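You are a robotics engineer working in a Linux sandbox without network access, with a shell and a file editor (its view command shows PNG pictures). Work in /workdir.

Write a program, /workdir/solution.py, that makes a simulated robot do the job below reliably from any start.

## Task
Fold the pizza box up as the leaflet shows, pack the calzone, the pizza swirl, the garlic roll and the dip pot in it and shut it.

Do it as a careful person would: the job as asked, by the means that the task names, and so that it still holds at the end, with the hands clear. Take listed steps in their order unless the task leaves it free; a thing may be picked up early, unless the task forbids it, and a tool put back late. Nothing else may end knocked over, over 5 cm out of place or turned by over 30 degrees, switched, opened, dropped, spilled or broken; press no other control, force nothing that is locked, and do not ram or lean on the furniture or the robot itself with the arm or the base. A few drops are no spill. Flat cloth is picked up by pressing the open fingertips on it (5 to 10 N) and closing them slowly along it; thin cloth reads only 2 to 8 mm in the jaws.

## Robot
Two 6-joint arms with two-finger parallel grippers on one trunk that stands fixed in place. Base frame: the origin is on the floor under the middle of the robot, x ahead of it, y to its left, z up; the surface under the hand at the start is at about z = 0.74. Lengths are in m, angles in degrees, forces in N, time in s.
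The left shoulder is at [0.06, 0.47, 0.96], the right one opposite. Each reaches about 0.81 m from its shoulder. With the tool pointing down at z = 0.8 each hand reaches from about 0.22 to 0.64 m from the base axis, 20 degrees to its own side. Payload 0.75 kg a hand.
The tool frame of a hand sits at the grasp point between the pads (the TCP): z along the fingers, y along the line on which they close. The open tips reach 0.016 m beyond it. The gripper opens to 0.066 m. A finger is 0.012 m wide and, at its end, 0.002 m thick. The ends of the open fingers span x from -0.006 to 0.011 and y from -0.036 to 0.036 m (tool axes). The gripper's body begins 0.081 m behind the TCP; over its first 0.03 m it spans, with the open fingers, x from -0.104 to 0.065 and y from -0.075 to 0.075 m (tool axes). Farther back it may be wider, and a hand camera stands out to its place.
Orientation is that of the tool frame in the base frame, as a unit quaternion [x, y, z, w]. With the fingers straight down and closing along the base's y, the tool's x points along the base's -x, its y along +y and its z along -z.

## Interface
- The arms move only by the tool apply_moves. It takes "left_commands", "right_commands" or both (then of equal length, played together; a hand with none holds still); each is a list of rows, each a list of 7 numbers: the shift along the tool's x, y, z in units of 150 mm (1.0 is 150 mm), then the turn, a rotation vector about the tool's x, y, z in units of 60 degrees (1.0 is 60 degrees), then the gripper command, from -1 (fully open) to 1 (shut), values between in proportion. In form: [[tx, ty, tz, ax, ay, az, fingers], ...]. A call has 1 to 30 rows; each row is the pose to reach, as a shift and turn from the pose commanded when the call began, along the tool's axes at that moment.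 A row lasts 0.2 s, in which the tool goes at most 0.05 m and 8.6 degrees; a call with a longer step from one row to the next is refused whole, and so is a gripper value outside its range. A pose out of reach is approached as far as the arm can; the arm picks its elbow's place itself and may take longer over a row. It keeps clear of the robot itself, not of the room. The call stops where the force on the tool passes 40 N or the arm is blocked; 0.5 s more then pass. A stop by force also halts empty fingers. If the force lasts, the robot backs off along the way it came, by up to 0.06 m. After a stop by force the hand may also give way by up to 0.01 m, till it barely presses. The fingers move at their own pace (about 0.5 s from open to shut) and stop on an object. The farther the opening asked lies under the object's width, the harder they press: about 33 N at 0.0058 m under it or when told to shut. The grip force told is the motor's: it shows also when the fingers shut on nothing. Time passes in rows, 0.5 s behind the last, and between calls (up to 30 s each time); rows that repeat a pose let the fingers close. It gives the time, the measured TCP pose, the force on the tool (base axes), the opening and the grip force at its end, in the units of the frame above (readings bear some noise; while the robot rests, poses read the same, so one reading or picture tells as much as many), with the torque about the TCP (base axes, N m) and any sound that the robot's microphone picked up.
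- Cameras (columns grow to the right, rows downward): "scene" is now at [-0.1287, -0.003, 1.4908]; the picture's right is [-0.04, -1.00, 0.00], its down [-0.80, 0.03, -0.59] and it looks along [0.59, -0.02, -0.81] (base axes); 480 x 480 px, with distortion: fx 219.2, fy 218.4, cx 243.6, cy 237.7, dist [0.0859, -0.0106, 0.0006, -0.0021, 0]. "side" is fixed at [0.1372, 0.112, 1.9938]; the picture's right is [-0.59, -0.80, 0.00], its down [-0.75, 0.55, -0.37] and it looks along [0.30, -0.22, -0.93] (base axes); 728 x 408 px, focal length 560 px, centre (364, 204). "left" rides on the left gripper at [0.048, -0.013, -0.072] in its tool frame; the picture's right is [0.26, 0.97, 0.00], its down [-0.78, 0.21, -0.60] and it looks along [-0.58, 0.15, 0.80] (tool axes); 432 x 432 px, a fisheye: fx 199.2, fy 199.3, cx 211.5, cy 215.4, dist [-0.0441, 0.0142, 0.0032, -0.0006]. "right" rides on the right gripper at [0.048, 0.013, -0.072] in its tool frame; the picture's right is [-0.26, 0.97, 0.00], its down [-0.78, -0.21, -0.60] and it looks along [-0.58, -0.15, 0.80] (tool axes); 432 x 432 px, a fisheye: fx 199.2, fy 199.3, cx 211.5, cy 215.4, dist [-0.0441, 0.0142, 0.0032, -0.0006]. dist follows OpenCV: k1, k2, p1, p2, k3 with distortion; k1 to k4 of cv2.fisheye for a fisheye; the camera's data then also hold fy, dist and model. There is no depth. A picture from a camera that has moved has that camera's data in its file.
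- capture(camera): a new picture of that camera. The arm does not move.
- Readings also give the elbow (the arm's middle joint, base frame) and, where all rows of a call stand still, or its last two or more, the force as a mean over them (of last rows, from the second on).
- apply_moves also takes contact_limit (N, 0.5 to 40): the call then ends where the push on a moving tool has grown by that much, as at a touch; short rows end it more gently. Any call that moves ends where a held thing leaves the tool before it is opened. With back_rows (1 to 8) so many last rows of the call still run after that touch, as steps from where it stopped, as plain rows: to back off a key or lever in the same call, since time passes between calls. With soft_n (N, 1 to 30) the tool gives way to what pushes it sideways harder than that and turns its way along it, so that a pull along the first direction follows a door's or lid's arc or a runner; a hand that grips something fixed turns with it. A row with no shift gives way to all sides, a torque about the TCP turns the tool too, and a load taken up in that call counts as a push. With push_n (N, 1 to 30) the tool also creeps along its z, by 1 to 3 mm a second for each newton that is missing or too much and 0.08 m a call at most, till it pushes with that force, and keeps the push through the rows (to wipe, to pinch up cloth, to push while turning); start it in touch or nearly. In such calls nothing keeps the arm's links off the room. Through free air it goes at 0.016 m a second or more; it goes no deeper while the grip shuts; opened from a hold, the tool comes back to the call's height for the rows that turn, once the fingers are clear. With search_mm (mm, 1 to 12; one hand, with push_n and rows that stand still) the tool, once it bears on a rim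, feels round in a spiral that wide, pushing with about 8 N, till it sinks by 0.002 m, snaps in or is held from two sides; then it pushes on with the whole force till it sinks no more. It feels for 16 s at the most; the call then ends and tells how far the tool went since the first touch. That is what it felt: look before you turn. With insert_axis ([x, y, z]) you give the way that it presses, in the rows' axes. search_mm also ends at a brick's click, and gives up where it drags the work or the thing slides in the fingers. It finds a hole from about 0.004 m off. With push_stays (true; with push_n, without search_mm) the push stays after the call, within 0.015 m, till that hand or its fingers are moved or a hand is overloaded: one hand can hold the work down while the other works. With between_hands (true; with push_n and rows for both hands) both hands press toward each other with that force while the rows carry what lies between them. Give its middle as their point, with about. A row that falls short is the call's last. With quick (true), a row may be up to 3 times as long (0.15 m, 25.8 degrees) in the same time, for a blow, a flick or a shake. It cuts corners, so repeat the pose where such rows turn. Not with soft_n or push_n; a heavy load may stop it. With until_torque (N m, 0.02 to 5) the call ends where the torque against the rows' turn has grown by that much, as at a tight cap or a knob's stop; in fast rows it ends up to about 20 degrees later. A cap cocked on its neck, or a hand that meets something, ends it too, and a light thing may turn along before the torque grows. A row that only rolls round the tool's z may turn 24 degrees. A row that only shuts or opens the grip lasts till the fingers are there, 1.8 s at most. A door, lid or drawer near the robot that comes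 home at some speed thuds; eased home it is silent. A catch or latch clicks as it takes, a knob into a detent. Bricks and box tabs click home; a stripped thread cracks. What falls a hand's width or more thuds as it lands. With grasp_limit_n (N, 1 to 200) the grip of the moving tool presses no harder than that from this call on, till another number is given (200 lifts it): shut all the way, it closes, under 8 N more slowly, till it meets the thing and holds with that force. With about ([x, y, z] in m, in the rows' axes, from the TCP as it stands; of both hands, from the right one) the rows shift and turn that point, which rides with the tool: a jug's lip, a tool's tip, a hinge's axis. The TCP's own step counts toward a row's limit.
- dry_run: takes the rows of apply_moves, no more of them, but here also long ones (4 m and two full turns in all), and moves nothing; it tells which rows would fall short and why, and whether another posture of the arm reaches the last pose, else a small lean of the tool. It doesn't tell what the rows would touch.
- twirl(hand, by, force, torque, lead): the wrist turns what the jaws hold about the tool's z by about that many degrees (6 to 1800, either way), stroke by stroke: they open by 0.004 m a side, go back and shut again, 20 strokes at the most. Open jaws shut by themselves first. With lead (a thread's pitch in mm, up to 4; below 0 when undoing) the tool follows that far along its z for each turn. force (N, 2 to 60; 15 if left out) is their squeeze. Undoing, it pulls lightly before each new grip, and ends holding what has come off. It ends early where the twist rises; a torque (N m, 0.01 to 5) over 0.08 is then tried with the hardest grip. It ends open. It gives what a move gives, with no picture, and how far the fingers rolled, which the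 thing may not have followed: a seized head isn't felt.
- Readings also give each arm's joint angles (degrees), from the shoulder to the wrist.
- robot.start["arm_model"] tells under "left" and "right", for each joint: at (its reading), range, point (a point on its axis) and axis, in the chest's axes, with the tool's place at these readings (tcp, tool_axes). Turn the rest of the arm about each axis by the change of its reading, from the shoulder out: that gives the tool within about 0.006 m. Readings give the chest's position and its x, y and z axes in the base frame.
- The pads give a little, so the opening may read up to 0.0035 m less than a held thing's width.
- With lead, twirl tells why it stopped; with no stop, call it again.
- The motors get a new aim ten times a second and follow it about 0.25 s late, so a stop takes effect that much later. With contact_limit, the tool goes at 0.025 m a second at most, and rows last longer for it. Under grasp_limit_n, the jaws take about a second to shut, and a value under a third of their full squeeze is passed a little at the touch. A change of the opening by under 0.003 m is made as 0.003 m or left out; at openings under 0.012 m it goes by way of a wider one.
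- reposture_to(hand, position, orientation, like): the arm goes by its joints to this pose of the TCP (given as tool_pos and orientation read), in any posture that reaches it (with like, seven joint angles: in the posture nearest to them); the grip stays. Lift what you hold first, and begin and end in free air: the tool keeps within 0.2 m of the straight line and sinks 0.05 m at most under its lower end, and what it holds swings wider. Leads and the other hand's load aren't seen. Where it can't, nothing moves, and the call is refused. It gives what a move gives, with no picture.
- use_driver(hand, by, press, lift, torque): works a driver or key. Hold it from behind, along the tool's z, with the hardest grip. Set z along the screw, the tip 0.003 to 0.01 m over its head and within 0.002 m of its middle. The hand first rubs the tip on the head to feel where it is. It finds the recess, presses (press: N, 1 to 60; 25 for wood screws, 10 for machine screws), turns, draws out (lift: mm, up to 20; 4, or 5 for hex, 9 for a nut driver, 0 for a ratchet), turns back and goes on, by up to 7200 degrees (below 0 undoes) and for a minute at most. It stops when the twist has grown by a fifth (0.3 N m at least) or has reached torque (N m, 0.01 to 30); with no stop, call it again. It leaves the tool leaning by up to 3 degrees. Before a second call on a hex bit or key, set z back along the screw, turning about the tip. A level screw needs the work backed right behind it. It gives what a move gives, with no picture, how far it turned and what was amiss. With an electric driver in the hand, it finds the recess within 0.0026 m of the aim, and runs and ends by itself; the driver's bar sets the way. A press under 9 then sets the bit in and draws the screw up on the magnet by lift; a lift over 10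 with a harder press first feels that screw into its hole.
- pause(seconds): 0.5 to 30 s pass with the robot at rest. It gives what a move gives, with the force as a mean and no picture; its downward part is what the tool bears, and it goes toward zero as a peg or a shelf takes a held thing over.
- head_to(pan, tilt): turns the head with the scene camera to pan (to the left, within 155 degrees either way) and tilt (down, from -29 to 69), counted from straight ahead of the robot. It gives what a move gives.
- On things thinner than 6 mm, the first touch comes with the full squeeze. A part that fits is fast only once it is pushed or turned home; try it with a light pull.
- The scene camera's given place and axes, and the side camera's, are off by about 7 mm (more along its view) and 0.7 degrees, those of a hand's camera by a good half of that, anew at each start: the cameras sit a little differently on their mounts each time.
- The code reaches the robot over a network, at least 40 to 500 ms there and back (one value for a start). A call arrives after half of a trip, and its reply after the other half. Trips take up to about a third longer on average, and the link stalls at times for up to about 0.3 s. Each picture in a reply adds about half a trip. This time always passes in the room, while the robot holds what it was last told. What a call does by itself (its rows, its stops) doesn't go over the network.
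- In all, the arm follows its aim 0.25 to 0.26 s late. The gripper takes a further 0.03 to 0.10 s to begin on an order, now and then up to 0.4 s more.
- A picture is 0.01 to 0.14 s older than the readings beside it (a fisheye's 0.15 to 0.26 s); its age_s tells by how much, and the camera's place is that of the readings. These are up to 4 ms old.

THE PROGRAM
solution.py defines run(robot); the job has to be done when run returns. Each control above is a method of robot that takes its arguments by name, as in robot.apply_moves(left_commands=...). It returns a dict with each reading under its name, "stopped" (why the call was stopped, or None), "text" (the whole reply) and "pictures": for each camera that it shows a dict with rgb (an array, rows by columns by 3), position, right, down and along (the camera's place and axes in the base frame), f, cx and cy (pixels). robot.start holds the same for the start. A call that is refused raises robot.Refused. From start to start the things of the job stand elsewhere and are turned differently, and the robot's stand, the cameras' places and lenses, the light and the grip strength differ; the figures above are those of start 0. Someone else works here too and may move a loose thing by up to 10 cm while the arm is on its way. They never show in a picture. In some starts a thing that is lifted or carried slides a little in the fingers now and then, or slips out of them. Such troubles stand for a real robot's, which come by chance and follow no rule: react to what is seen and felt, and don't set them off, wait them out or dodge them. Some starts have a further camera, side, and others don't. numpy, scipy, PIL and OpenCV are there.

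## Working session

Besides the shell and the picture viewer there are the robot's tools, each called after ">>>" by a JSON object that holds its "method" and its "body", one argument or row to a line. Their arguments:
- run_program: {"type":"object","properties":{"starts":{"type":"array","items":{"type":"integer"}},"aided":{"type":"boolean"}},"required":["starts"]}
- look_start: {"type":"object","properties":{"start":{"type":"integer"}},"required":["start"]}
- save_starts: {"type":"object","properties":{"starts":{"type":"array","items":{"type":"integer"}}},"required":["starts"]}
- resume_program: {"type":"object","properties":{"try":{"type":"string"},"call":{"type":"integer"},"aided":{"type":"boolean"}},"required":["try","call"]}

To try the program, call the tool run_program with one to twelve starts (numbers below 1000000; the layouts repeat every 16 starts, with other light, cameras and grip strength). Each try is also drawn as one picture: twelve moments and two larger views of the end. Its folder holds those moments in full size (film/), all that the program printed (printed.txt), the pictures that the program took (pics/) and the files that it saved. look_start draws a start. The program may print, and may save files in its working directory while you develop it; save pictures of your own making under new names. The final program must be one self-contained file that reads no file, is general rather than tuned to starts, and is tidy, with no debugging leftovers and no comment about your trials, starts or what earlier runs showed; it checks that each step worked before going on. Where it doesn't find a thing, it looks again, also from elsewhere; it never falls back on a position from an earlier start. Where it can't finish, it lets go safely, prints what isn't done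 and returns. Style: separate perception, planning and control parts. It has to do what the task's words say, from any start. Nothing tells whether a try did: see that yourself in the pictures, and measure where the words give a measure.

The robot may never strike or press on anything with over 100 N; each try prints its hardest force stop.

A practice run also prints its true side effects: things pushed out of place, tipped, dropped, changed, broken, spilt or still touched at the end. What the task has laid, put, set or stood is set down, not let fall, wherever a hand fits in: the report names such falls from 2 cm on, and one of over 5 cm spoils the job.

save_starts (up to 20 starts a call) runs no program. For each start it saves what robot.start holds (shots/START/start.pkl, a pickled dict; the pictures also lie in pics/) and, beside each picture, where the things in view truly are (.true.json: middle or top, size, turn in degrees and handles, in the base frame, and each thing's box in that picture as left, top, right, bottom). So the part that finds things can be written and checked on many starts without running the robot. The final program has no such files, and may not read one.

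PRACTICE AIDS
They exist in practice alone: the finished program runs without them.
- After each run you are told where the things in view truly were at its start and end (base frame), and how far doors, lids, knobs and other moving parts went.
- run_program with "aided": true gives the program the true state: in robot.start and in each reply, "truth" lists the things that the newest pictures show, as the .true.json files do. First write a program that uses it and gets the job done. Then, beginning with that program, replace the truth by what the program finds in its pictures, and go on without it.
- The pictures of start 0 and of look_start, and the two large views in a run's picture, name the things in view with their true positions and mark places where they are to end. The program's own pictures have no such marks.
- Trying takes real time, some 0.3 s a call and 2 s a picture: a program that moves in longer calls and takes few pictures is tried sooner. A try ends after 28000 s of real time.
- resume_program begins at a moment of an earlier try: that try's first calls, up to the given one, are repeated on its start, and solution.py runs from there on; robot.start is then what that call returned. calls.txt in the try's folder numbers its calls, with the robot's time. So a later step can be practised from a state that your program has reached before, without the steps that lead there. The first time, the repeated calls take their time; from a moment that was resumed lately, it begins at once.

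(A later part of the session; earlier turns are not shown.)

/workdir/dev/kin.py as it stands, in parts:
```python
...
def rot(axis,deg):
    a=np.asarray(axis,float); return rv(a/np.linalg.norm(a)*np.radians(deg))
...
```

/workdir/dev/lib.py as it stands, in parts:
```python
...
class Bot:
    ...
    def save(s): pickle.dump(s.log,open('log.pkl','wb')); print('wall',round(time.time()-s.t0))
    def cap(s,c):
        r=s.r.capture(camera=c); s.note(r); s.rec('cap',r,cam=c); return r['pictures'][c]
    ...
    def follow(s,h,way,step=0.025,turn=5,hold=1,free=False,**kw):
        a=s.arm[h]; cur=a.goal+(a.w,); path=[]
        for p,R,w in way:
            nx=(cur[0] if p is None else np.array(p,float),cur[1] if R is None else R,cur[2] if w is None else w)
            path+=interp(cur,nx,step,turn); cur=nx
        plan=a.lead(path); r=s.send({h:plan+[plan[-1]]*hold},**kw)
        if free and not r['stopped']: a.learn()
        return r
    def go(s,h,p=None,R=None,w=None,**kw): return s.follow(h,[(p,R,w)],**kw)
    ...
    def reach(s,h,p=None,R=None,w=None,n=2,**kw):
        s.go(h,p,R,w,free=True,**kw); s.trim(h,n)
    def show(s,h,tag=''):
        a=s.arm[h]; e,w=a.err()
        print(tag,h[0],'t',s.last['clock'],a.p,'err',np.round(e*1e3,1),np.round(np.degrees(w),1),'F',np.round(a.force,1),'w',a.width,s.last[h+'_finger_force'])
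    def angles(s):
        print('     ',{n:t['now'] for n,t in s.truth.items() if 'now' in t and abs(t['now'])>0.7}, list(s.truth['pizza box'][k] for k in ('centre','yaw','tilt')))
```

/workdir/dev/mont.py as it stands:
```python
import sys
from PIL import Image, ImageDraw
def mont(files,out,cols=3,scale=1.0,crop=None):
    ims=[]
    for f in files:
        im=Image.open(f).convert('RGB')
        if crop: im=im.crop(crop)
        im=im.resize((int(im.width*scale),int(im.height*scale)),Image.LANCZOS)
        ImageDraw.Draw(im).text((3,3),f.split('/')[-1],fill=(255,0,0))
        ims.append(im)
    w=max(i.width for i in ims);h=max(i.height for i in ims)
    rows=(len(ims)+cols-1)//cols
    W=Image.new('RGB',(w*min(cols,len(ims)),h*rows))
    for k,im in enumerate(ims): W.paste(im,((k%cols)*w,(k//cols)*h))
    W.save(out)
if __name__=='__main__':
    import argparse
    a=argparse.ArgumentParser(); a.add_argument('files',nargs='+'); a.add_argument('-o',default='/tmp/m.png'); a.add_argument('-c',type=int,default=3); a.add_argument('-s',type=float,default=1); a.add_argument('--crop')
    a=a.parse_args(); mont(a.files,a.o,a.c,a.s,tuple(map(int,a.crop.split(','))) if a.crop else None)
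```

View /tmp/m.png

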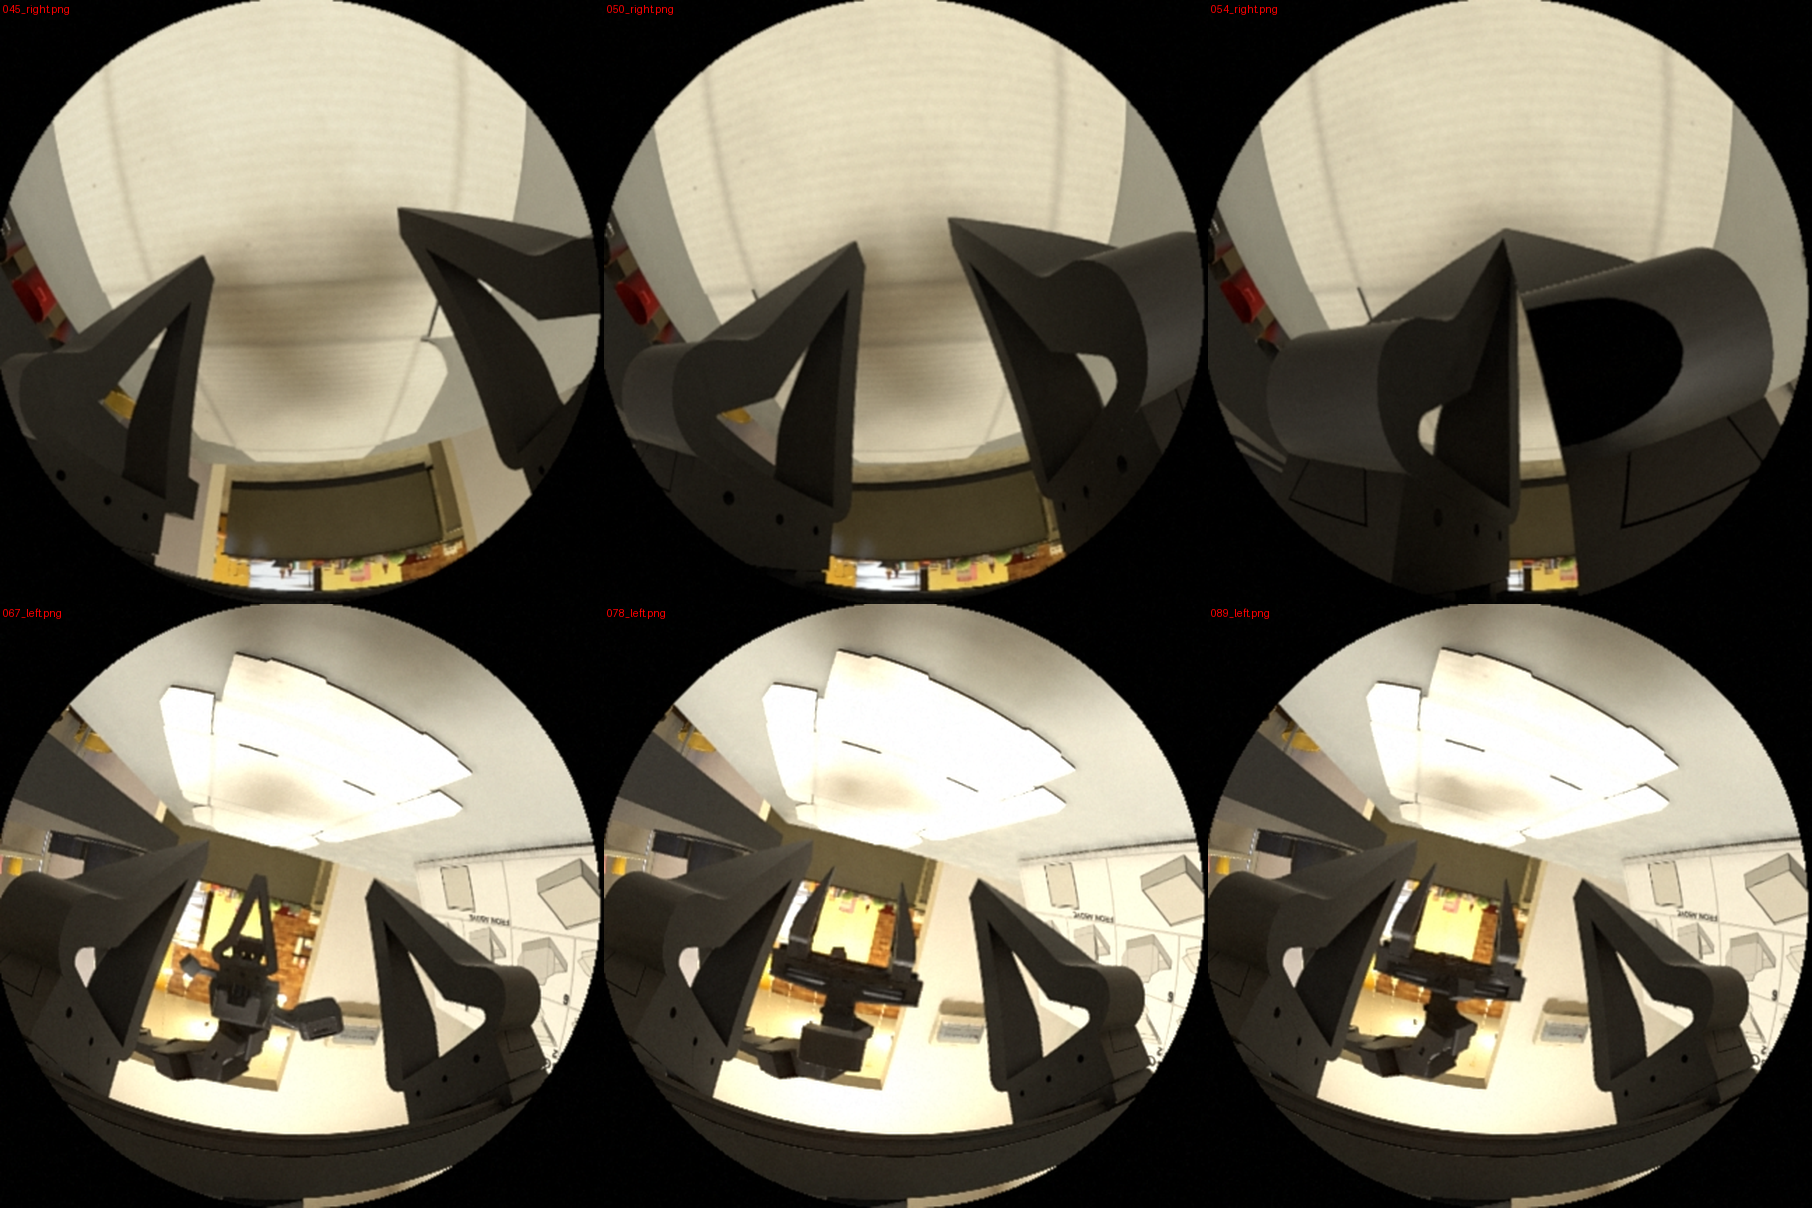

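```bash
cd /workdir; ls; ls dev runs; cat dev/lib.py; cat dev/kin.py
```

```text
dev
pics
runs
shots
solution.py
start0
dev:
__pycache__
camlib.py
flatfit.py
kin.py
lib.py
lib0.py
model.py
mont.py

runs:
002_start0
003_start2
004_start2
005_start2
006_start2
007_start0
008_start9
import numpy as np, pickle, time
from kin import *
np.set_printoptions(precision=4,suppress=True,linewidth=200)
H=('left','right')
X,Y,Z=np.eye(3)
DOWN=np.diag([-1.,1,-1])
def G(w): return float(np.clip(1-2*w/0.066,-1,1))
def interp(a,b,step,turn):
    d=b[0]-a[0]; w=logR(b[1]@a[1].T)
    n=int(max(np.ceil(np.linalg.norm(d)/step),np.ceil(np.degrees(np.linalg.norm(w))/turn),1))
    return [(a[0]+d*k/n,rv(w*k/n)@a[1],a[2]+(b[2]-a[2])*k/n) for k in range(1,n+1)]
class Arm:
    def __init__(s,bot,h,model):
        s.b=bot; s.h=h; s.k=Kin(model)
        s.cp,s.cR=s.p,s.R; s.w=s.width
        s.lag=np.array([[-.2,-.8,-.4,-.5,-.2,-.3],[.2,.4,.5,.5,.2,.3]])
        s.qd=s.q; s.off=np.zeros(6); s.goal=(s.p,s.R)
    p=property(lambda s:np.array(s.b.last[s.h+'_tool_pos']))
    R=property(lambda s:Rot.from_quat(s.b.last[s.h+'_orientation']).as_matrix())
    width=property(lambda s:s.b.last[s.h+'_grip_width'])
    force=property(lambda s:np.array(s.b.last.get(s.h+'_mean force',s.b.last[s.h+'_ft_force'])))
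    @property
    def q(s): return s.k.ik(s.p,s.R,np.array(s.b.last[s.h+'_joint angles'])[IDX])[0]
    def lead(s,path):
        out=[]; q=s.qd; s.run=np.zeros(6)
        for p,R,w in path:
            qn,ep,er=s.k.ik(p,R,q)
            if ep>0.002 or er>1: print('IK short',s.h,p,ep,er)
            d=qn-q; q=qn
            s.run=np.where(d*s.run<0,0,s.run)+d
            k=np.clip(np.abs(d)/0.15,0,1)
            s.off=s.off+k*(np.where(d>0,s.lag[1],s.lag[0])-s.off)
            out.append(s.k.fk(q+s.off)+(w,))
        s.qd=q; s.goal=path[-1][:2]
        return out
    def rows(s,poses):
        return [list(s.cR.T@(p-s.cp)/0.15)+list(np.degrees(logR(s.cR.T@R))/60)+[G(w)] for p,R,w in poses]
    def learn(s):
        e=s.qd-s.q; o=s.off+e
        for i in range(6):
            if abs(s.run[i])>0.3 and abs(o[i])<3:
                j=int(s.run[i]>0); s.lag[j,i]+=0.7*(o[i]-s.lag[j,i])
    def err(s): return s.goal[0]-s.p, logR(s.goal[1]@s.R.T)
class Bot:
    def __init__(s,robot):
        s.r=robot; s.last=robot.start; s.log=[]; s.truth={}; s.t0=time.time()
        am=robot.start.get('arm_model') or pickle.load(open('/workdir/shots/0/start.pkl','rb'))['arm_model']
        s.arm={h:Arm(s,h,am[h]) for h in H}
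        s.note(robot.start); s.rec('start',robot.start)
    def note(s,r):
        for t in r.get('truth') or []: s.truth[t['name'].replace('pizza box ','')]=t
    def rec(s,kind,r,**kw):
        s.log.append(dict(kind=kind,r=r,cp={h:a.cp for h,a in s.arm.items()},cR={h:a.cR for h,a in s.arm.items()},goal={h:a.goal for h,a in s.arm.items()},**kw))
    def save(s): pickle.dump(s.log,open('log.pkl','wb')); print('wall',round(time.time()-s.t0))
    def cap(s,c):
        r=s.r.capture(camera=c); s.note(r); s.rec('cap',r,cam=c); return r['pictures'][c]
    def send(s,plans,**kw):
        n=max(len(v) for v in plans.values())
        plans={h:v+[v[-1]]*(n-len(v)) for h,v in plans.items()}
        for i in range(0,n,30):
            r=s.r.apply_moves(**{h+'_commands':s.arm[h].rows(v[i:i+30]) for h,v in plans.items()},**kw)
            s.last=r; s.note(r)
            for h,v in plans.items(): a=s.arm[h]; a.cp,a.cR,a.w=v[i:i+30][-1]
            s.rec('move',r,hands=list(plans))
            if 'sound' in r['text'] or 'heard' in r['text']: print('SOUND',[l for l in r['text'].split('\n') if 'sound' in l or 'heard' in l])
            if r['stopped']:
                print('STOP',r['stopped'])
                for h in plans: a=s.arm[h]; a.cp,a.cR=a.p,a.R; a.qd=a.q; a.off[:]=0; a.goal=(a.p,a.R)
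                break
        return r
    def follow(s,h,way,step=0.025,turn=5,hold=1,free=False,**kw):
        a=s.arm[h]; cur=a.goal+(a.w,); path=[]
        for p,R,w in way:
            nx=(cur[0] if p is None else np.array(p,float),cur[1] if R is None else R,cur[2] if w is None else w)
            path+=interp(cur,nx,step,turn); cur=nx
        plan=a.lead(path); r=s.send({h:plan+[plan[-1]]*hold},**kw)
        if free and not r['stopped']: a.learn()
        return r
    def go(s,h,p=None,R=None,w=None,**kw): return s.follow(h,[(p,R,w)],**kw)
    def trim(s,h,n=2,tol=0.0008):
        a=s.arm[h]
        for _ in range(n):
            e,w=a.err()
            if np.linalg.norm(e)<tol and np.linalg.norm(w)<0.007: break
            d=a.qd-a.q; o=a.off+d
            edge=np.where(d>0,np.maximum(o,a.lag[1]),np.minimum(o,a.lag[0]))
            a.off=a.off+np.clip(np.abs(d)/0.15,0,1)*(edge-a.off)
            s.send({h:[a.k.fk(a.qd+a.off)+(a.w,)]*2})
    def reach(s,h,p=None,R=None,w=None,n=2,**kw):
        s.go(h,p,R,w,free=True,**kw); s.trim(h,n)
    def show(s,h,tag=''):
        a=s.arm[h]; e,w=a.err()
        print(tag,h[0],'t',s.last['clock'],a.p,'err',np.round(e*1e3,1),np.round(np.degrees(w),1),'F',np.round(a.force,1),'w',a.width,s.last[h+'_finger_force'])
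    def angles(s):
        print('     ',{n:t['now'] for n,t in s.truth.items() if 'now' in t and abs(t['now'])>0.7}, list(s.truth['pizza box'][k] for k in ('centre','yaw','tilt')))
import numpy as np
from scipy.spatial.transform import Rotation as Rot
def rv(v):
    return Rot.from_rotvec(v).as_matrix()
def rot(axis,deg):
    a=np.asarray(axis,float); return rv(a/np.linalg.norm(a)*np.radians(deg))
def logR(R): return Rot.from_matrix(R).as_rotvec()
IDX=[0,1,3,4,5,6]
class Kin:
    def __init__(s,m,chest=(0,0,0.96)):
        s.at=np.array(m['at'])[IDX]; s.rng=np.array(m['range'])[IDX]
        s.pt=np.array(m['point'])[IDX]+chest; s.ax=np.array(m['axis'])[IDX]
        s.ax/=np.linalg.norm(s.ax,axis=1)[:,None]
        s.tcp=np.array(m['tcp'])+chest; s.R=Rot.from_matrix(np.array(m['tool_axes']).T).as_matrix()
    def fk(s,q,jac=False):
        R=np.eye(3); t=np.zeros(3); A=[];P=[]
        for i in range(6):
            A.append(R@s.ax[i]); P.append(R@s.pt[i]+t)
            Ri=rv(s.ax[i]*np.radians(q[i]-s.at[i]))
            t=t+R@(s.pt[i]-Ri@s.pt[i]); R=R@Ri
        p=R@s.tcp+t; Rt=R@s.R
        if not jac: return p,Rt
        A=np.array(A);P=np.array(P)
        return p,Rt,np.vstack([np.cross(A,p-P).T,A.T]),P
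    def ik(s,p,R,q0,it=40):
        q=np.array(q0,float)
        for _ in range(it):
            pp,RR,J,_P=s.fk(q,True)
            e=np.r_[p-pp,logR(R@RR.T)]
            if np.linalg.norm(e)<1e-6: break
            d=np.linalg.solve(J.T@J+1e-5*np.eye(6),J.T@e)
            d*=min(1,0.3/np.abs(d).max())
            q=np.clip(q+np.degrees(d),s.rng[:,0],s.rng[:,1])
        return q,np.linalg.norm(e[:3]),np.degrees(np.linalg.norm(e[3:]))
```

```bash
cd /workdir; cat dev/model.py dev/camlib.py dev/flatfit.py; cat solution.py
```

```text
import numpy as np, cv2
from kin import *
from camlib import project
T2=0.0015
def mir(poly): return [(-u,v) for u,v in poly][::-1]
def sym(half): return list(half)+mir(half)
MM=1e-3
# name: parent, hinge point, axis, outline (mm, counter-clockwise)
_side=[(91.5,-93),(139.6,-93),(139.6,93),(91.5,93)]
_fear=[(94.3,93),(138.2,93),(138.2,133),(128,152),(94.3,152)]
_bear=[(94.3,-147),(128,-147),(138.2,-129),(138.2,-93),(94.3,-93)]
_wing=[(86.2,-321),(126,-306),(126,-193),(120,-178),(112,-166),(103,-156.5),(94,-151),(86.2,-149)]
PANELS={
 'base':(None,None,None,sym([(91.5,-96.5),(91.5,96.5)])),
 'left side':('base',(91.5,0),(0,-1),_side),
 'right side':('base',(-91.5,0),(0,1),mir(_side)),
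 'left front ear':('left side',(0,93),(1,0),_fear),
 'right front ear':('right side',(0,93),(1,0),mir(_fear)),
 'left back ear':('left side',(0,-93),(-1,0),_bear),
 'right back ear':('right side',(0,-93),(-1,0),mir(_bear)),
 'front wall':('base',(0,96.5),(1,0),sym([(92.5,96.5),(92.5,144.7)])),
 'wall top':('front wall',(0,144.7),(1,0),sym([(89,144.7),(89,151.3)])),
 'inner wall':('wall top',(0,151.3),(1,0),sym([(87.5,151.3),(87,198.5),(67,198.5),(66,201.2),(35,201.2),(34,198.5)])),
 'back wall':('base',(0,-96.5),(-1,0),sym([(91.5,-144),(91.5,-96.5)])),
 'lid':('back wall',(0,-144),(-1,0),sym([(86.2,-328),(86.2,-144)])),
 'left lid wing':('lid',(86.2,0),(0,-1),_wing),
 'right lid wing':('lid',(-86.2,0),(0,1),mir(_wing)),
 'flap':('lid',(0,-328),(-1,0),sym([(69,-367),(81,-328)])),
}
SLOT=[(33,88.5),(69,88.5),(69,92.8),(33,92.8)]
def frames(ang):
    F={}
    for n,(par,hp,ax,poly) in PANELS.items():
        if par is None: F[n]=(np.eye(3),np.zeros(3)); continue
        R,t=F[par]; p=np.r_[hp,0]*MM; Rl=rv(np.r_[ax,0]*np.radians(ang.get(n,0.)))
        F[n]=(R@Rl,t+R@(p-Rl@p))
    return F
def draw(pic,Rb,tb,ang,scale=2,w=T2,col=(255,0,0),img=None):
    if img is None: img=cv2.resize(pic['rgb'],None,fx=scale,fy=scale,interpolation=cv2.INTER_CUBIC)
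    F=frames(ang)
    polys=[(n,P[3]) for n,P in PANELS.items()]+[('base',SLOT),('base',mir(SLOT))]
    for n,poly in polys:
        P=np.array(poly)*MM; pts=[]
        for a,b in zip(P,np.roll(P,-1,0)):
            k=max(2,int(np.linalg.norm(b-a)/0.003)); pts.append(a+(b-a)*np.arange(k)[:,None]/k)
        P=np.vstack(pts); P=np.c_[P,np.full(len(P),w)]
        W=(P@F[n][0].T+F[n][1])@Rb.T+tb
        d=W-pic['position']; ok=d@np.array(pic['along'])>0.3*np.linalg.norm(d,axis=1)
        for x,y in (project(pic,W[ok])+0.5)*scale-0.5:
            if 0<=x<img.shape[1]-1 and 0<=y<img.shape[0]-1: img[int(round(y)),int(round(x))]=col; img[int(round(y))+1,int(round(x))]=col
    return img
import numpy as np, cv2, json
from PIL import Image
def load(path):
    d=json.load(open(path.replace('.png','.json')))
    d['rgb']=np.array(Image.open(path).convert('RGB'))
    return d
def project(c,P):
    P=np.asarray(P,float); sh=P.shape[:-1]
    Q=(P.reshape(-1,3)-np.array(c['position']))@np.array([c['right'],c['down'],c['along']]).T
    m=c.get('model'); f=c['f']; fy=c.get('fy',f)
    if m=='fisheye':
        r=np.hypot(Q[:,0],Q[:,1])+1e-12; th=np.arctan2(r,Q[:,2]); k=c['dist']
        td=th*(1+k[0]*th**2+k[1]*th**4+k[2]*th**6+k[3]*th**8)
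        x=Q[:,0]/r*td; y=Q[:,1]/r*td
    else:
        x=Q[:,0]/Q[:,2]; y=Q[:,1]/Q[:,2]
        if m=='radial':
            k1,k2,p1,p2,k3=c['dist']; r2=x*x+y*y; g=1+k1*r2+k2*r2**2+k3*r2**3
            x,y=x*g+2*p1*x*y+p2*(r2+2*x*x), y*g+p1*(r2+2*y*y)+2*p2*x*y
    return np.stack([f*x+c['cx'],fy*y+c['cy']],-1).reshape(sh+(2,))
def rectify(c,centre,yaw,z,ur,vr,res):
    # columns: -v ; rows: -u
    u=np.arange(ur[1],ur[0],-res); v=np.arange(vr[1],vr[0],-res)
    U,V=np.meshgrid(u,v,indexing='ij')
    cs,sn=np.cos(yaw),np.sin(yaw)
    P=np.stack([centre[0]+cs*U-sn*V,centre[1]+sn*U+cs*V,np.full_like(U,z)],-1)
    m=project(c,P).astype(np.float32)
    return cv2.remap(c['rgb'],m[...,0],m[...,1],cv2.INTER_CUBIC)
def rays(c,uv):
    uv=np.asarray(uv,float).reshape(-1,2); f=c['f']; fy=c.get('fy',f)
    x=(uv[:,0]-c['cx'])/f; y=(uv[:,1]-c['cy'])/fy
    if c.get('model')=='fisheye':
        td=np.hypot(x,y)+1e-12; th=td.copy(); k=c['dist']
        for _ in range(8): th=td/(1+k[0]*th**2+k[1]*th**4+k[2]*th**6+k[3]*th**8)
        d=np.c_[x/td*np.sin(th),y/td*np.sin(th),np.cos(th)]
    else:
        if c.get('model')=='radial':
            p=cv2.undistortPoints(np.c_[x,y][:,None],np.eye(3),np.array(c['dist'],float))[:,0]; x,y=p.T
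        d=np.c_[x,y,np.ones_like(x)]
    return d@np.array([c['right'],c['down'],c['along']])
import numpy as np, cv2
from kin import *
from camlib import project
from model import *
from scipy.ndimage import map_coordinates
HALF=[(0,198.5),(34,198.5),(35,201.2),(66,201.2),(67,198.5),(87,198.5),(87.5,153),None,(94.3,152),(128,152),(138.2,133),(138.2,93),None,(139.6,93),(139.6,-93),None,(138.2,-93),(138.2,-129),(128,-147),(100,-147),None,(103,-156.5),(112,-166),(120,-178),(126,-193),(126,-306),(88,-320),None,(81,-328),(69,-367),(0,-367)]
def samples(step=4):
    P=[];T=[];K=[]
    def add(a,b,k):
        a=np.array(a,float);b=np.array(b,float);L=np.linalg.norm(b-a)
        if L<5: return
        n=max(1,int(L/step))
        for s in (np.arange(n)+.5)/n:
            p=a+(b-a)*s;t=(b-a)/L
            P.append(p);T.append(t);K.append(k)
            P.append(p*[-1,1]);T.append(t*[1,-1]);K.append(k)
    for a,b in zip(HALF,HALF[1:]):
        if a and b: add(a,b,0)   # card lies to the right of the way
    add((93.4,95),(93.4,143),1); add((93,-95),(93,-143),1)
    return np.c_[np.array(P)*MM,np.full(len(P),T2)],np.c_[T,np.zeros(len(T))],np.array(K)
S=samples()
def moved(pic,x):
    R=rv(x[3:]); c=dict(pic); c['position']=np.array(pic['position'])+x[:3]
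    for k in ('right','down','along'): c[k]=R@np.array(pic[k])
    return c
def fit(pic,Rb,tb,x0=None,ranges=(14,10,7,4,3,2.5,2.5)):
    g=pic['rgb'].astype(np.float32).mean(2)
    dark=cv2.dilate(cv2.morphologyEx((g<70).astype(np.uint8),cv2.MORPH_OPEN,np.ones((5,5),np.uint8)),np.ones((9,9),np.uint8)) if pic.get('model')=='fisheye' else np.zeros(g.shape,np.uint8)
    g=cv2.GaussianBlur(g,(0,0),0.7)
    P=S[0]@Rb.T+tb; T=S[1]@Rb.T; N=np.cross(T,[0,0,1.]); K=S[2]
    x=np.zeros(6) if x0 is None else x0.copy()
    for r in ranges:
        c=moved(pic,x); uv=project(c,P); t=project(c,P+T*1e-3)-uv; t/=np.linalg.norm(t,axis=1)[:,None]
        n=np.c_[-t[:,1],t[:,0]]; n*=np.sign(((project(c,P+N*1e-3)-uv)*n).sum(1))[:,None]
        s=np.arange(-r-2,r+2.01,0.5); Q=uv[:,None]+n[:,None]*s[None,:,None]
        I=map_coordinates(g,[Q[...,1],Q[...,0]],order=1,cval=0); D=map_coordinates(dark,[Q[...,1],Q[...,0]],order=0,cval=1)
        resp=np.where(K[:,None]==0,I[:,5:-3]-I[:,3:-5],np.minimum(I[:,8:],I[:,:-8])-I[:,4:-4])*(D[:,4:-4]==0); ss=s[4:-4]
        j=np.argmax(resp*np.exp(-0.5*(ss/r)**2),1); i=np.arange(len(j)); jj=np.clip(j,1,len(ss)-2)
        a,b_,c_=resp[i,jj-1],resp[i,jj],resp[i,jj+1]
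        d=ss[jj]+0.5*np.clip(0.5*(a-c_)/np.minimum(a-2*b_+c_,-1e-6),-1,1)
        ok=(b_>4)&(j==jj)&(D[:,len(s)//2]==0)&((P-c['position'])@c['along']>0)
        J=np.stack([((project(moved(pic,x+e*1e-5),P)-uv)*n).sum(1)/1e-5 for e in np.eye(6)],1)[ok]; d=d[ok]
        W=np.diag(1/np.array([.01]*3+[.05]*3)**2); dx=np.zeros(6)
        for _ in range(8):
            e=d-J@dx; w=1/(1+(e/max(0.4,r/5))**2)
            dx=np.linalg.solve(J.T@(J*w[:,None])+W,J.T@(w*d)-W@x)
        x+=dx
    e=d-J@dx
    return x,ok.sum(),np.median(np.abs(e))
import sys; sys.path.insert(0,'/workdir/dev')
from lib import *
def run(robot):
    b=Bot(robot); rng=np.random.default_rng(1)
    c=np.array(b.truth['pizza box']['centre'])
    h='right'
    for k in range(16):
        if k%4==0:
            p=c+[rng.uniform(-.1,.1),rng.uniform(-.15,.1),rng.uniform(.05,.08)]
            R=rot(Z,rng.uniform(-90,90))@rot(Y,rng.uniform(-20,20))@rot(X,rng.uniform(-20,20))@DOWN
        else:
            p=p+rng.uniform(-.01,.01,3); R=rv(rng.uniform(-.05,.05,3))@R
        b.go(h,p,R,free=True); b.show(h,'go  '); b.trim(h,1); b.show(h,'trim')
    print(b.arm[h].lag)
    b.reach(h,c+[0,-0.05,0.07],rot(Z,-90)@DOWN)
    for w in (0.066,0.05,0.03,0.015,0.0):
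        b.go(h,w=w,hold=4); b.show(h); b.cap(h)
    b.reach(h,c+[0,0.05,0.12],DOWN,0.066)
    b.reach('left',c+[0,0.22,0.12],rot(X,-55)@rot(Z,-90)@DOWN)
    for yaw in (0,45,90,-45,-90):
        b.reach(h,None,rot(Z,yaw)@DOWN); b.cap('left'); b.cap('scene')
    b.save()
```

View /workdir/start0/pics/000_scene.png

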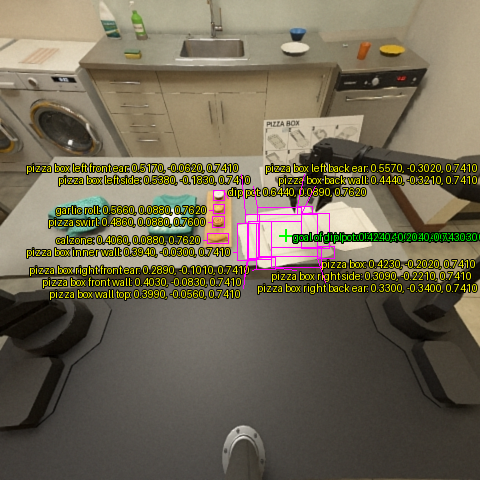

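View /workdir/start0/pics/000_side.png

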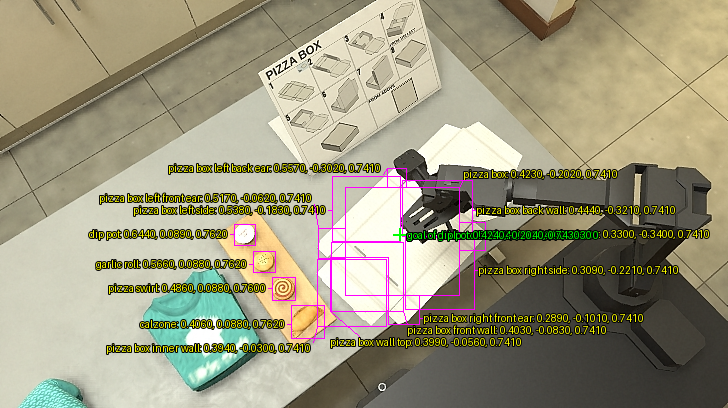

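```bash
cd /workdir; cat >> dev/lib.py <<'E'
def tool(n,lean,sy=1,side=0):
    """fingers down, closing along n (tool y = sy*n); lean>0 tips the fingers toward +n (body toward -n)"""
    n=np.array(n,float); y=sy*n; z=-Z; R=np.c_[np.cross(y,z),y,z]
    return rot(n,side)@rot(np.cross(n,Z),lean)@R
def at(R,P,y=0,x=0.0025,z=0.016): return np.array(P)-R@np.array([x,y,z])
def boxframe(b):
    t=b.truth['pizza box']; a=np.radians(t['yaw']+180); c=np.array(t['centre']); c[2]=0.74
    return c,np.array([np.cos(a),np.sin(a),0]),np.array([-np.sin(a),np.cos(a),0])
E
cat > solution.py <<'E'
import sys; sys.path.insert(0,'/workdir/dev')
from lib import *
def lift(b,h,hinge,n,sy,L,top,th0=0):
    mm=1e-3
    w=0.066
    def A(out,z,lean,w=w):
        R=tool(n,lean,sy); return at(R,hinge+n*out*mm+Z*z*mm,sy*w/2),R,w
    b.reach(h,*A(L+8,25,-8)); b.show(h,'above')
    b.go(h,*A(L+8,-1.5,-8),step=0.008); b.show(h,'table')
    e=L*np.cos(np.radians(th0))
    b.go(h,*A(e-3,-1.5,-8),step=0.004); b.show(h,'edge'); b.angles()
    b.go(h,*A(e-3,-4,-2),step=0.004); b.show(h,'land'); b.angles()
    d0=66-e; hinge=hinge-n*2*mm
    for th in range(0,top+1,10):
        way=[]
        for t in ([0] if th==0 else [th-6.6,th-3.3,th]):
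            d=d0-2-0.15*t; v=np.array([d+L*np.cos(np.radians(t)),L*np.sin(np.radians(t))-3])
            R=tool(n,np.degrees(np.arctan2(v[1],v[0])),sy); ww=np.linalg.norm(v)*mm
            way.append((at(R,hinge-n*(d+1+0.1*t)*mm+Z*(3-5)*mm,-sy*ww/2),R,ww-0.002))
        b.follow(h,way,hold=3 if th==0 else 0,grasp_limit_n=12); b.show(h,'th%d'%th); b.angles()
        if th in (20,50): b.cap(h); b.cap('side')
    a=b.arm[h]
    b.go(h,a.goal[0]+n*0.015+Z*0.02,w=0.066,step=0.008); b.go(h,a.goal[0]+Z*0.05); b.angles()
def run(robot):
    b=Bot(robot); b.cap('side')
    c,u,v=boxframe(b)
    lift(b,'right',c-u*0.0915,-u,1,48.1,60)
    b.cap('side'); robot.pause(seconds=10); b.cap('side'); b.angles()
    c,u,v=boxframe(b)
    lift(b,'right',c+u*0.0915,u,-1,48.1,40)
    b.cap('side'); b.angles()
    b.save()
E
python3 - <<'E'
import sys; sys.path.insert(0,'/workdir/dev')
from lib import *
R=tool(-X,20,1); print(R, R[:,2])
print(tool(-X,0,1), tool(X,0,-1))
E
```

```text
[[ 0.     -0.9397 -0.342 ]
 [-1.      0.      0.    ]
 [ 0.      0.342  -0.9397]] [-0.342   0.     -0.9397]
[[ 0. -1.  0.]
 [-1.  0.  0.]
 [ 0.  0. -1.]] [[ 0. -1.  0.]
 [-1.  0.  0.]
 [ 0.  0. -1.]]
```

>>> {"method": "run_program", "body": {
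  "starts": [2],
  "aided": true
}}

```text
start 2: the program ran to its end; ended at 57 s after 39 calls; force stops 0; side effects: none; picture: runs/009_start2/film.png
truly, at the start (base frame, m): pizza box middle [0.405, -0.221, 0.741], turned -179.0 degrees; calzone middle [0.265, 0.125, 0.762], turned -87.0 degrees; pizza box inside top [0.406, -0.222, 0.743], turned -179.0 degrees; pizza swirl middle [0.345, 0.121, 0.76], turned -53.0 degrees; garlic roll middle [0.425, 0.118, 0.762], turned -93.0 degrees; dip pot middle [0.503, 0.114, 0.762], turned -83.0 degrees; pizza box right front ear middle [0.287, -0.101, 0.741], turned to -0.0 degrees (shut 90.0, open 0.0); pizza box front wall middle [0.402, -0.1, 0.741], turned to -0.0 degrees (shut 90.0, open 0.0); pizza box wall top middle [0.402, -0.073, 0.741], turned to -0.0 degrees (shut 90.0, open 0.0); pizza box inner wall middle [0.401, -0.046, 0.741], turned to 0.0 degrees (shut 90.0, open 0.0); pizza box right side middle [0.29, -0.224, 0.741], turned to 0.0 degrees (shut 90.0, open 0.0); pizza box left front ear middle [0.518, -0.095, 0.741], turned to -0.0 degrees (shut 90.0, open 0.0); cooling board middle [0.385, 0.12, 0.745], turned -93.0 degrees; pizza box left side middle [0.521, -0.218, 0.741], turned to 0.0 degrees (shut 90.0, open 0.0); pizza box right back ear middle [0.293, -0.344, 0.741], turned to 0.0 degrees (shut 90.0, open 0.0); pizza box back wall middle [0.409, -0.341, 0.741], turned to -0.0 degrees (shut 90.0, open 0.0)
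truly, at the end (base frame, m): pizza box middle [0.407, -0.217, 0.741], turned -179.0 degrees; calzone middle [0.265, 0.125, 0.762], turned -87.0 degrees; pizza box inside top [0.407, -0.219, 0.743], turned -179.0 degrees; pizza swirl middle [0.345, 0.121, 0.76], turned -53.0 degrees; garlic roll middle [0.425, 0.118, 0.762], turned -93.0 degrees; dip pot middle [0.503, 0.114, 0.762], turned -83.0 degrees; pizza box left side middle [0.523, -0.215, 0.742], turned to 0.1 degrees (shut 90.0, open 0.0); pizza box left back ear middle [0.525, -0.335, 0.742], turned to 0.1 degrees (shut 90.0, open 0.0); pizza box left front ear middle [0.52, -0.093, 0.742], turned to 0.1 degrees (shut 90.0, open 0.0); pizza box front wall middle [0.405, -0.097, 0.742], turned to 0.0 degrees (shut 90.0, open 0.0); pizza box back wall middle [0.41, -0.338, 0.742], turned to 0.0 degrees (shut 90.0, open 0.0); pizza box leaflet middle [0.683, -0.108, 0.873], turned -90.0 degrees; pizza box wall top middle [0.404, -0.069, 0.742], turned to -0.0 degrees (shut 90.0, open 0.0); pizza box inner wall middle [0.403, -0.042, 0.742], turned to -0.0 degrees (shut 90.0, open 0.0); pizza box right side middle [0.292, -0.22, 0.742], turned to 0.1 degrees (shut 90.0, open 0.0); pizza box left lid wing middle [0.518, -0.455, 0.742], turned to 0.0 degrees (shut 90.0, open 0.0)
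truly, parts that move: pizza box right front ear turns from 90 (shut) to 0 (open) degrees: -0 at the start, -0 to -0 on the way, 0 at the end; pizza box front wall turns from 90 (shut) to 0 (open) degrees: -0 at the start, -0 to -0 on the way, 0 at the end; pizza box wall top turns from 90 (shut) to 0 (open) degrees: -0 at the start, -0 to -0 on the way, -0 at the end; pizza box inner wall turns from 90 (shut) to 0 (open) degrees: 0 at the start, 0 to 0 on the way, -0 at the end; pizza box right side turns from 90 (shut) to 0 (open) degrees: 0 at the start, 0 to 0.1 on the way, 0.1 at the end; pizza box left front ear turns from 90 (shut) to 0 (open) degrees: -0 at the start, -0 to 0.1 on the way, 0.1 at the end; pizza box left side turns from 90 (shut) to 0 (open) degrees: 0 at the start, 0 to 0.1 on the way, 0.1 at the end; pizza box right back ear turns from 90 (shut) to 0 (open) degrees: 0 at the start, 0 to 0.1 on the way, 0.1 at the end
5] [-0.8  0.7  0. ] F [3.4 3.4 3.8] w 0.0624 0.3
      {} [[0.414, -0.219, 0.741], -180.0, 0]
th10 r t 14.8 [ 0.3051 -0.2154  0.7615] err [-2.7 -4.9 -4.9] [-1.1  0.3 -0. ] F [-5.  -4.2 10.9] w 0.059 0.0
      {} [[0.414, -0.219, 0.741], -180.0, 0]
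th20 r t 16.2 [ 0.3084 -0.215   0.7654] err [-2.5 -5.2 -5.1] [-1.1  0.2  0.2] F [-5.9 -2.9 11.6] w 0.0588 0.2
      {} [[0.414, -0.219, 0.741], -180.0, 0]
th30 r t 17.9 [ 0.3126 -0.2149  0.7686] err [-2.4 -5.3 -5.2] [-1.2  0.2  0.1] F [-5.3 -2.2  8.8] w 0.0553 0.0
      {} [[0.413, -0.219, 0.741], -179.0, 0]
th40 r t 19.2 [ 0.3176 -0.2142  0.7708] err [-2.4 -5.9 -5.1] [-1.4  0.3  0.4] F [-3.6 -2.7  9.3] w 0.0519 0.1
      {} [[0.412, -0.219, 0.741], -179.0, 0]
th50 r t 20.5 [ 0.3229 -0.2145  0.7718] err [-2.3 -5.5 -4.8] [-1.2  0.2  0.1] F [-6.1 -3.   8.8] w 0.0482 0.1
      {} [[0.411, -0.219, 0.741], -179.0, 0]
th60 r t 22.3 [ 0.3285 -0.2144  0.7727] err [-2.1 -5.5 -5.4] [-1.1  0.1  0.3] F [-5.5 -3.3  9.5] w 0.0478 0.0
      {} [[0.411, -0.219, 0.741], -179.0, 0]
      {} [[0.408, -0.219, 0.741], -179.0, 0]
      {} [[0.408, -0.219, 0.741], -179.0, 0]
above r t 41.5 [ 0.5236 -0.2149  0.7832] err [1.5 0.4 2.2] [ 0.  -0.3  0.1] F [15.3  7.9 -4.3] w 0.066 0.0
table r t 43.1 [ 0.5254 -0.2148  0.761 ] err [-0.3  0.3 -2.1] [ 0.   0.1 -0.1] F [0.8 0.  8. ] w 0.0654 0.1
edge r t 44.6 [ 0.5191 -0.2148  0.7607] err [-5.   0.2 -1.8] [-0.9  0.7  0.4] F [13.9  6.1 -2.2] w 0.066 0.1
      {} [[0.408, -0.219, 0.741], -179.0, 0]
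land r t 45.9 [ 0.5168 -0.2149  0.7581] err [-4.7  0.2 -5. ] [-0.5  0.5  0.4] F [11.7  4.4  2.3] w 0.0659 0.1
      {} [[0.408, -0.219, 0.741], -179.0, 0]
th0 r t 47.4 [ 0.5162 -0.214   0.7578] err [-2.9 -0.7 -5.3] [-0.9  0.   0.5] F [-10.   -5.9   8.1] w 0.0617 0.0
      {} [[0.407, -0.219, 0.741], -179.0, 0]
th10 r t 48.7 [ 0.5137 -0.2139  0.7619] err [-3.2 -0.8 -5.3] [-0.5  0.1  0.1] F [8.8 3.8 1.9] w 0.0593 0.4
      {} [[0.407, -0.219, 0.741], -179.0, 0]
th20 r t 50.0 [ 0.5104 -0.2139  0.7659] err [-3.4 -0.9 -5.6] [-0.4  0.4 -0.1] F [7.8 2.7 3. ] w 0.0592 0.1
      {} [[0.407, -0.219, 0.741], -179.0, 0]
th30 r t 51.8 [ 0.506  -0.2143  0.7691] err [-3.3 -0.5 -5.7] [-0.7  0.5  0.1] F [7.  3.2 2.3] w 0.0558 0.0
      {} [[0.408, -0.218, 0.741], -179.0, 0]
th40 r t 53.2 [ 0.501  -0.2139  0.7712] err [-3.3 -1.  -5.5] [-0.5  0.3  0.4] F [6.5 3.  0.8] w 0.0525 0.0
      {} [[0.409, -0.218, 0.741], -179.0, 0]
      {} [[0.407, -0.217, 0.741], -179.0, 0]
      {} [[0.407, -0.217, 0.741], -179.0, 0]
wall 46
```

```bash
cd /workdir; head -12 runs/009_start2/printed.txt; ls runs/009_start2/pics; python3 dev/mont.py runs/009_start2/pics/*right.png -c 3 -s 1.2
```

```text
above r t 7.1 [ 0.2871 -0.221   0.7843] err [0.7 0.5 1.1] [ 0.2 -0.1 -0. ] F [-1.  -0.5  3.5] w 0.066 0.1
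table r t 8.8 [ 0.2884 -0.2199  0.7609] err [-0.6 -0.6 -2. ] [-0.1  0.3  0.1] F [-2.   0.  10.2] w 0.066 0.0
edge r t 10.3 [ 0.2893 -0.2194  0.7602] err [ 9.5 -1.  -1.3] [ 0.3 -1.  -1. ] F [-15.1  -8.9  15.3] w 0.066 0.5
      {} [[0.405, -0.221, 0.741], -179.0, 0]
land r t 11.5 [ 0.2996 -0.2157  0.7578] err [ 1.2 -4.6 -4.7] [-0.6 -0.1 -0.1] F [-7.2 -3.9 14.9] w 0.0653 0.0
      {} [[0.413, -0.22, 0.741], -180.0, 0]
th0 r t 13.0 [ 0.3021 -0.2154  0.758 ] err [-2.5 -4.9 -5.5] [-0.8  0.7  0. ] F [3.4 3.4 3.8] w 0.0624 0.3
      {} [[0.414, -0.219, 0.741], -180.0, 0]
th10 r t 14.8 [ 0.3051 -0.2154  0.7615] err [-2.7 -4.9 -4.9] [-1.1  0.3 -0. ] F [-5.  -4.2 10.9] w 0.059 0.0
      {} [[0.414, -0.219, 0.741], -180.0, 0]
th20 r t 16.2 [ 0.3084 -0.215   0.7654] err [-2.5 -5.2 -5.1] [-1.1  0.2  0.2] F [-5.9 -2.9 11.6] w 0.0588 0.2
      {} [[0.414, -0.219, 0.741], -180.0, 0]
000_left.json
000_left.png
000_right.json
000_right.png
000_scene.json
000_scene.png
000_side.json
000_side.png
001_side.json
001_side.png
013_right.json
013_right.png
014_side.json
014_side.png
019_right.json
019_right.png
020_side.json
020_side.png
025_side.json
025_side.png
028_side.json
028_side.png
040_right.json
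040_right.png
041_side.json
041_side.png
047_side.json
047_side.png
```

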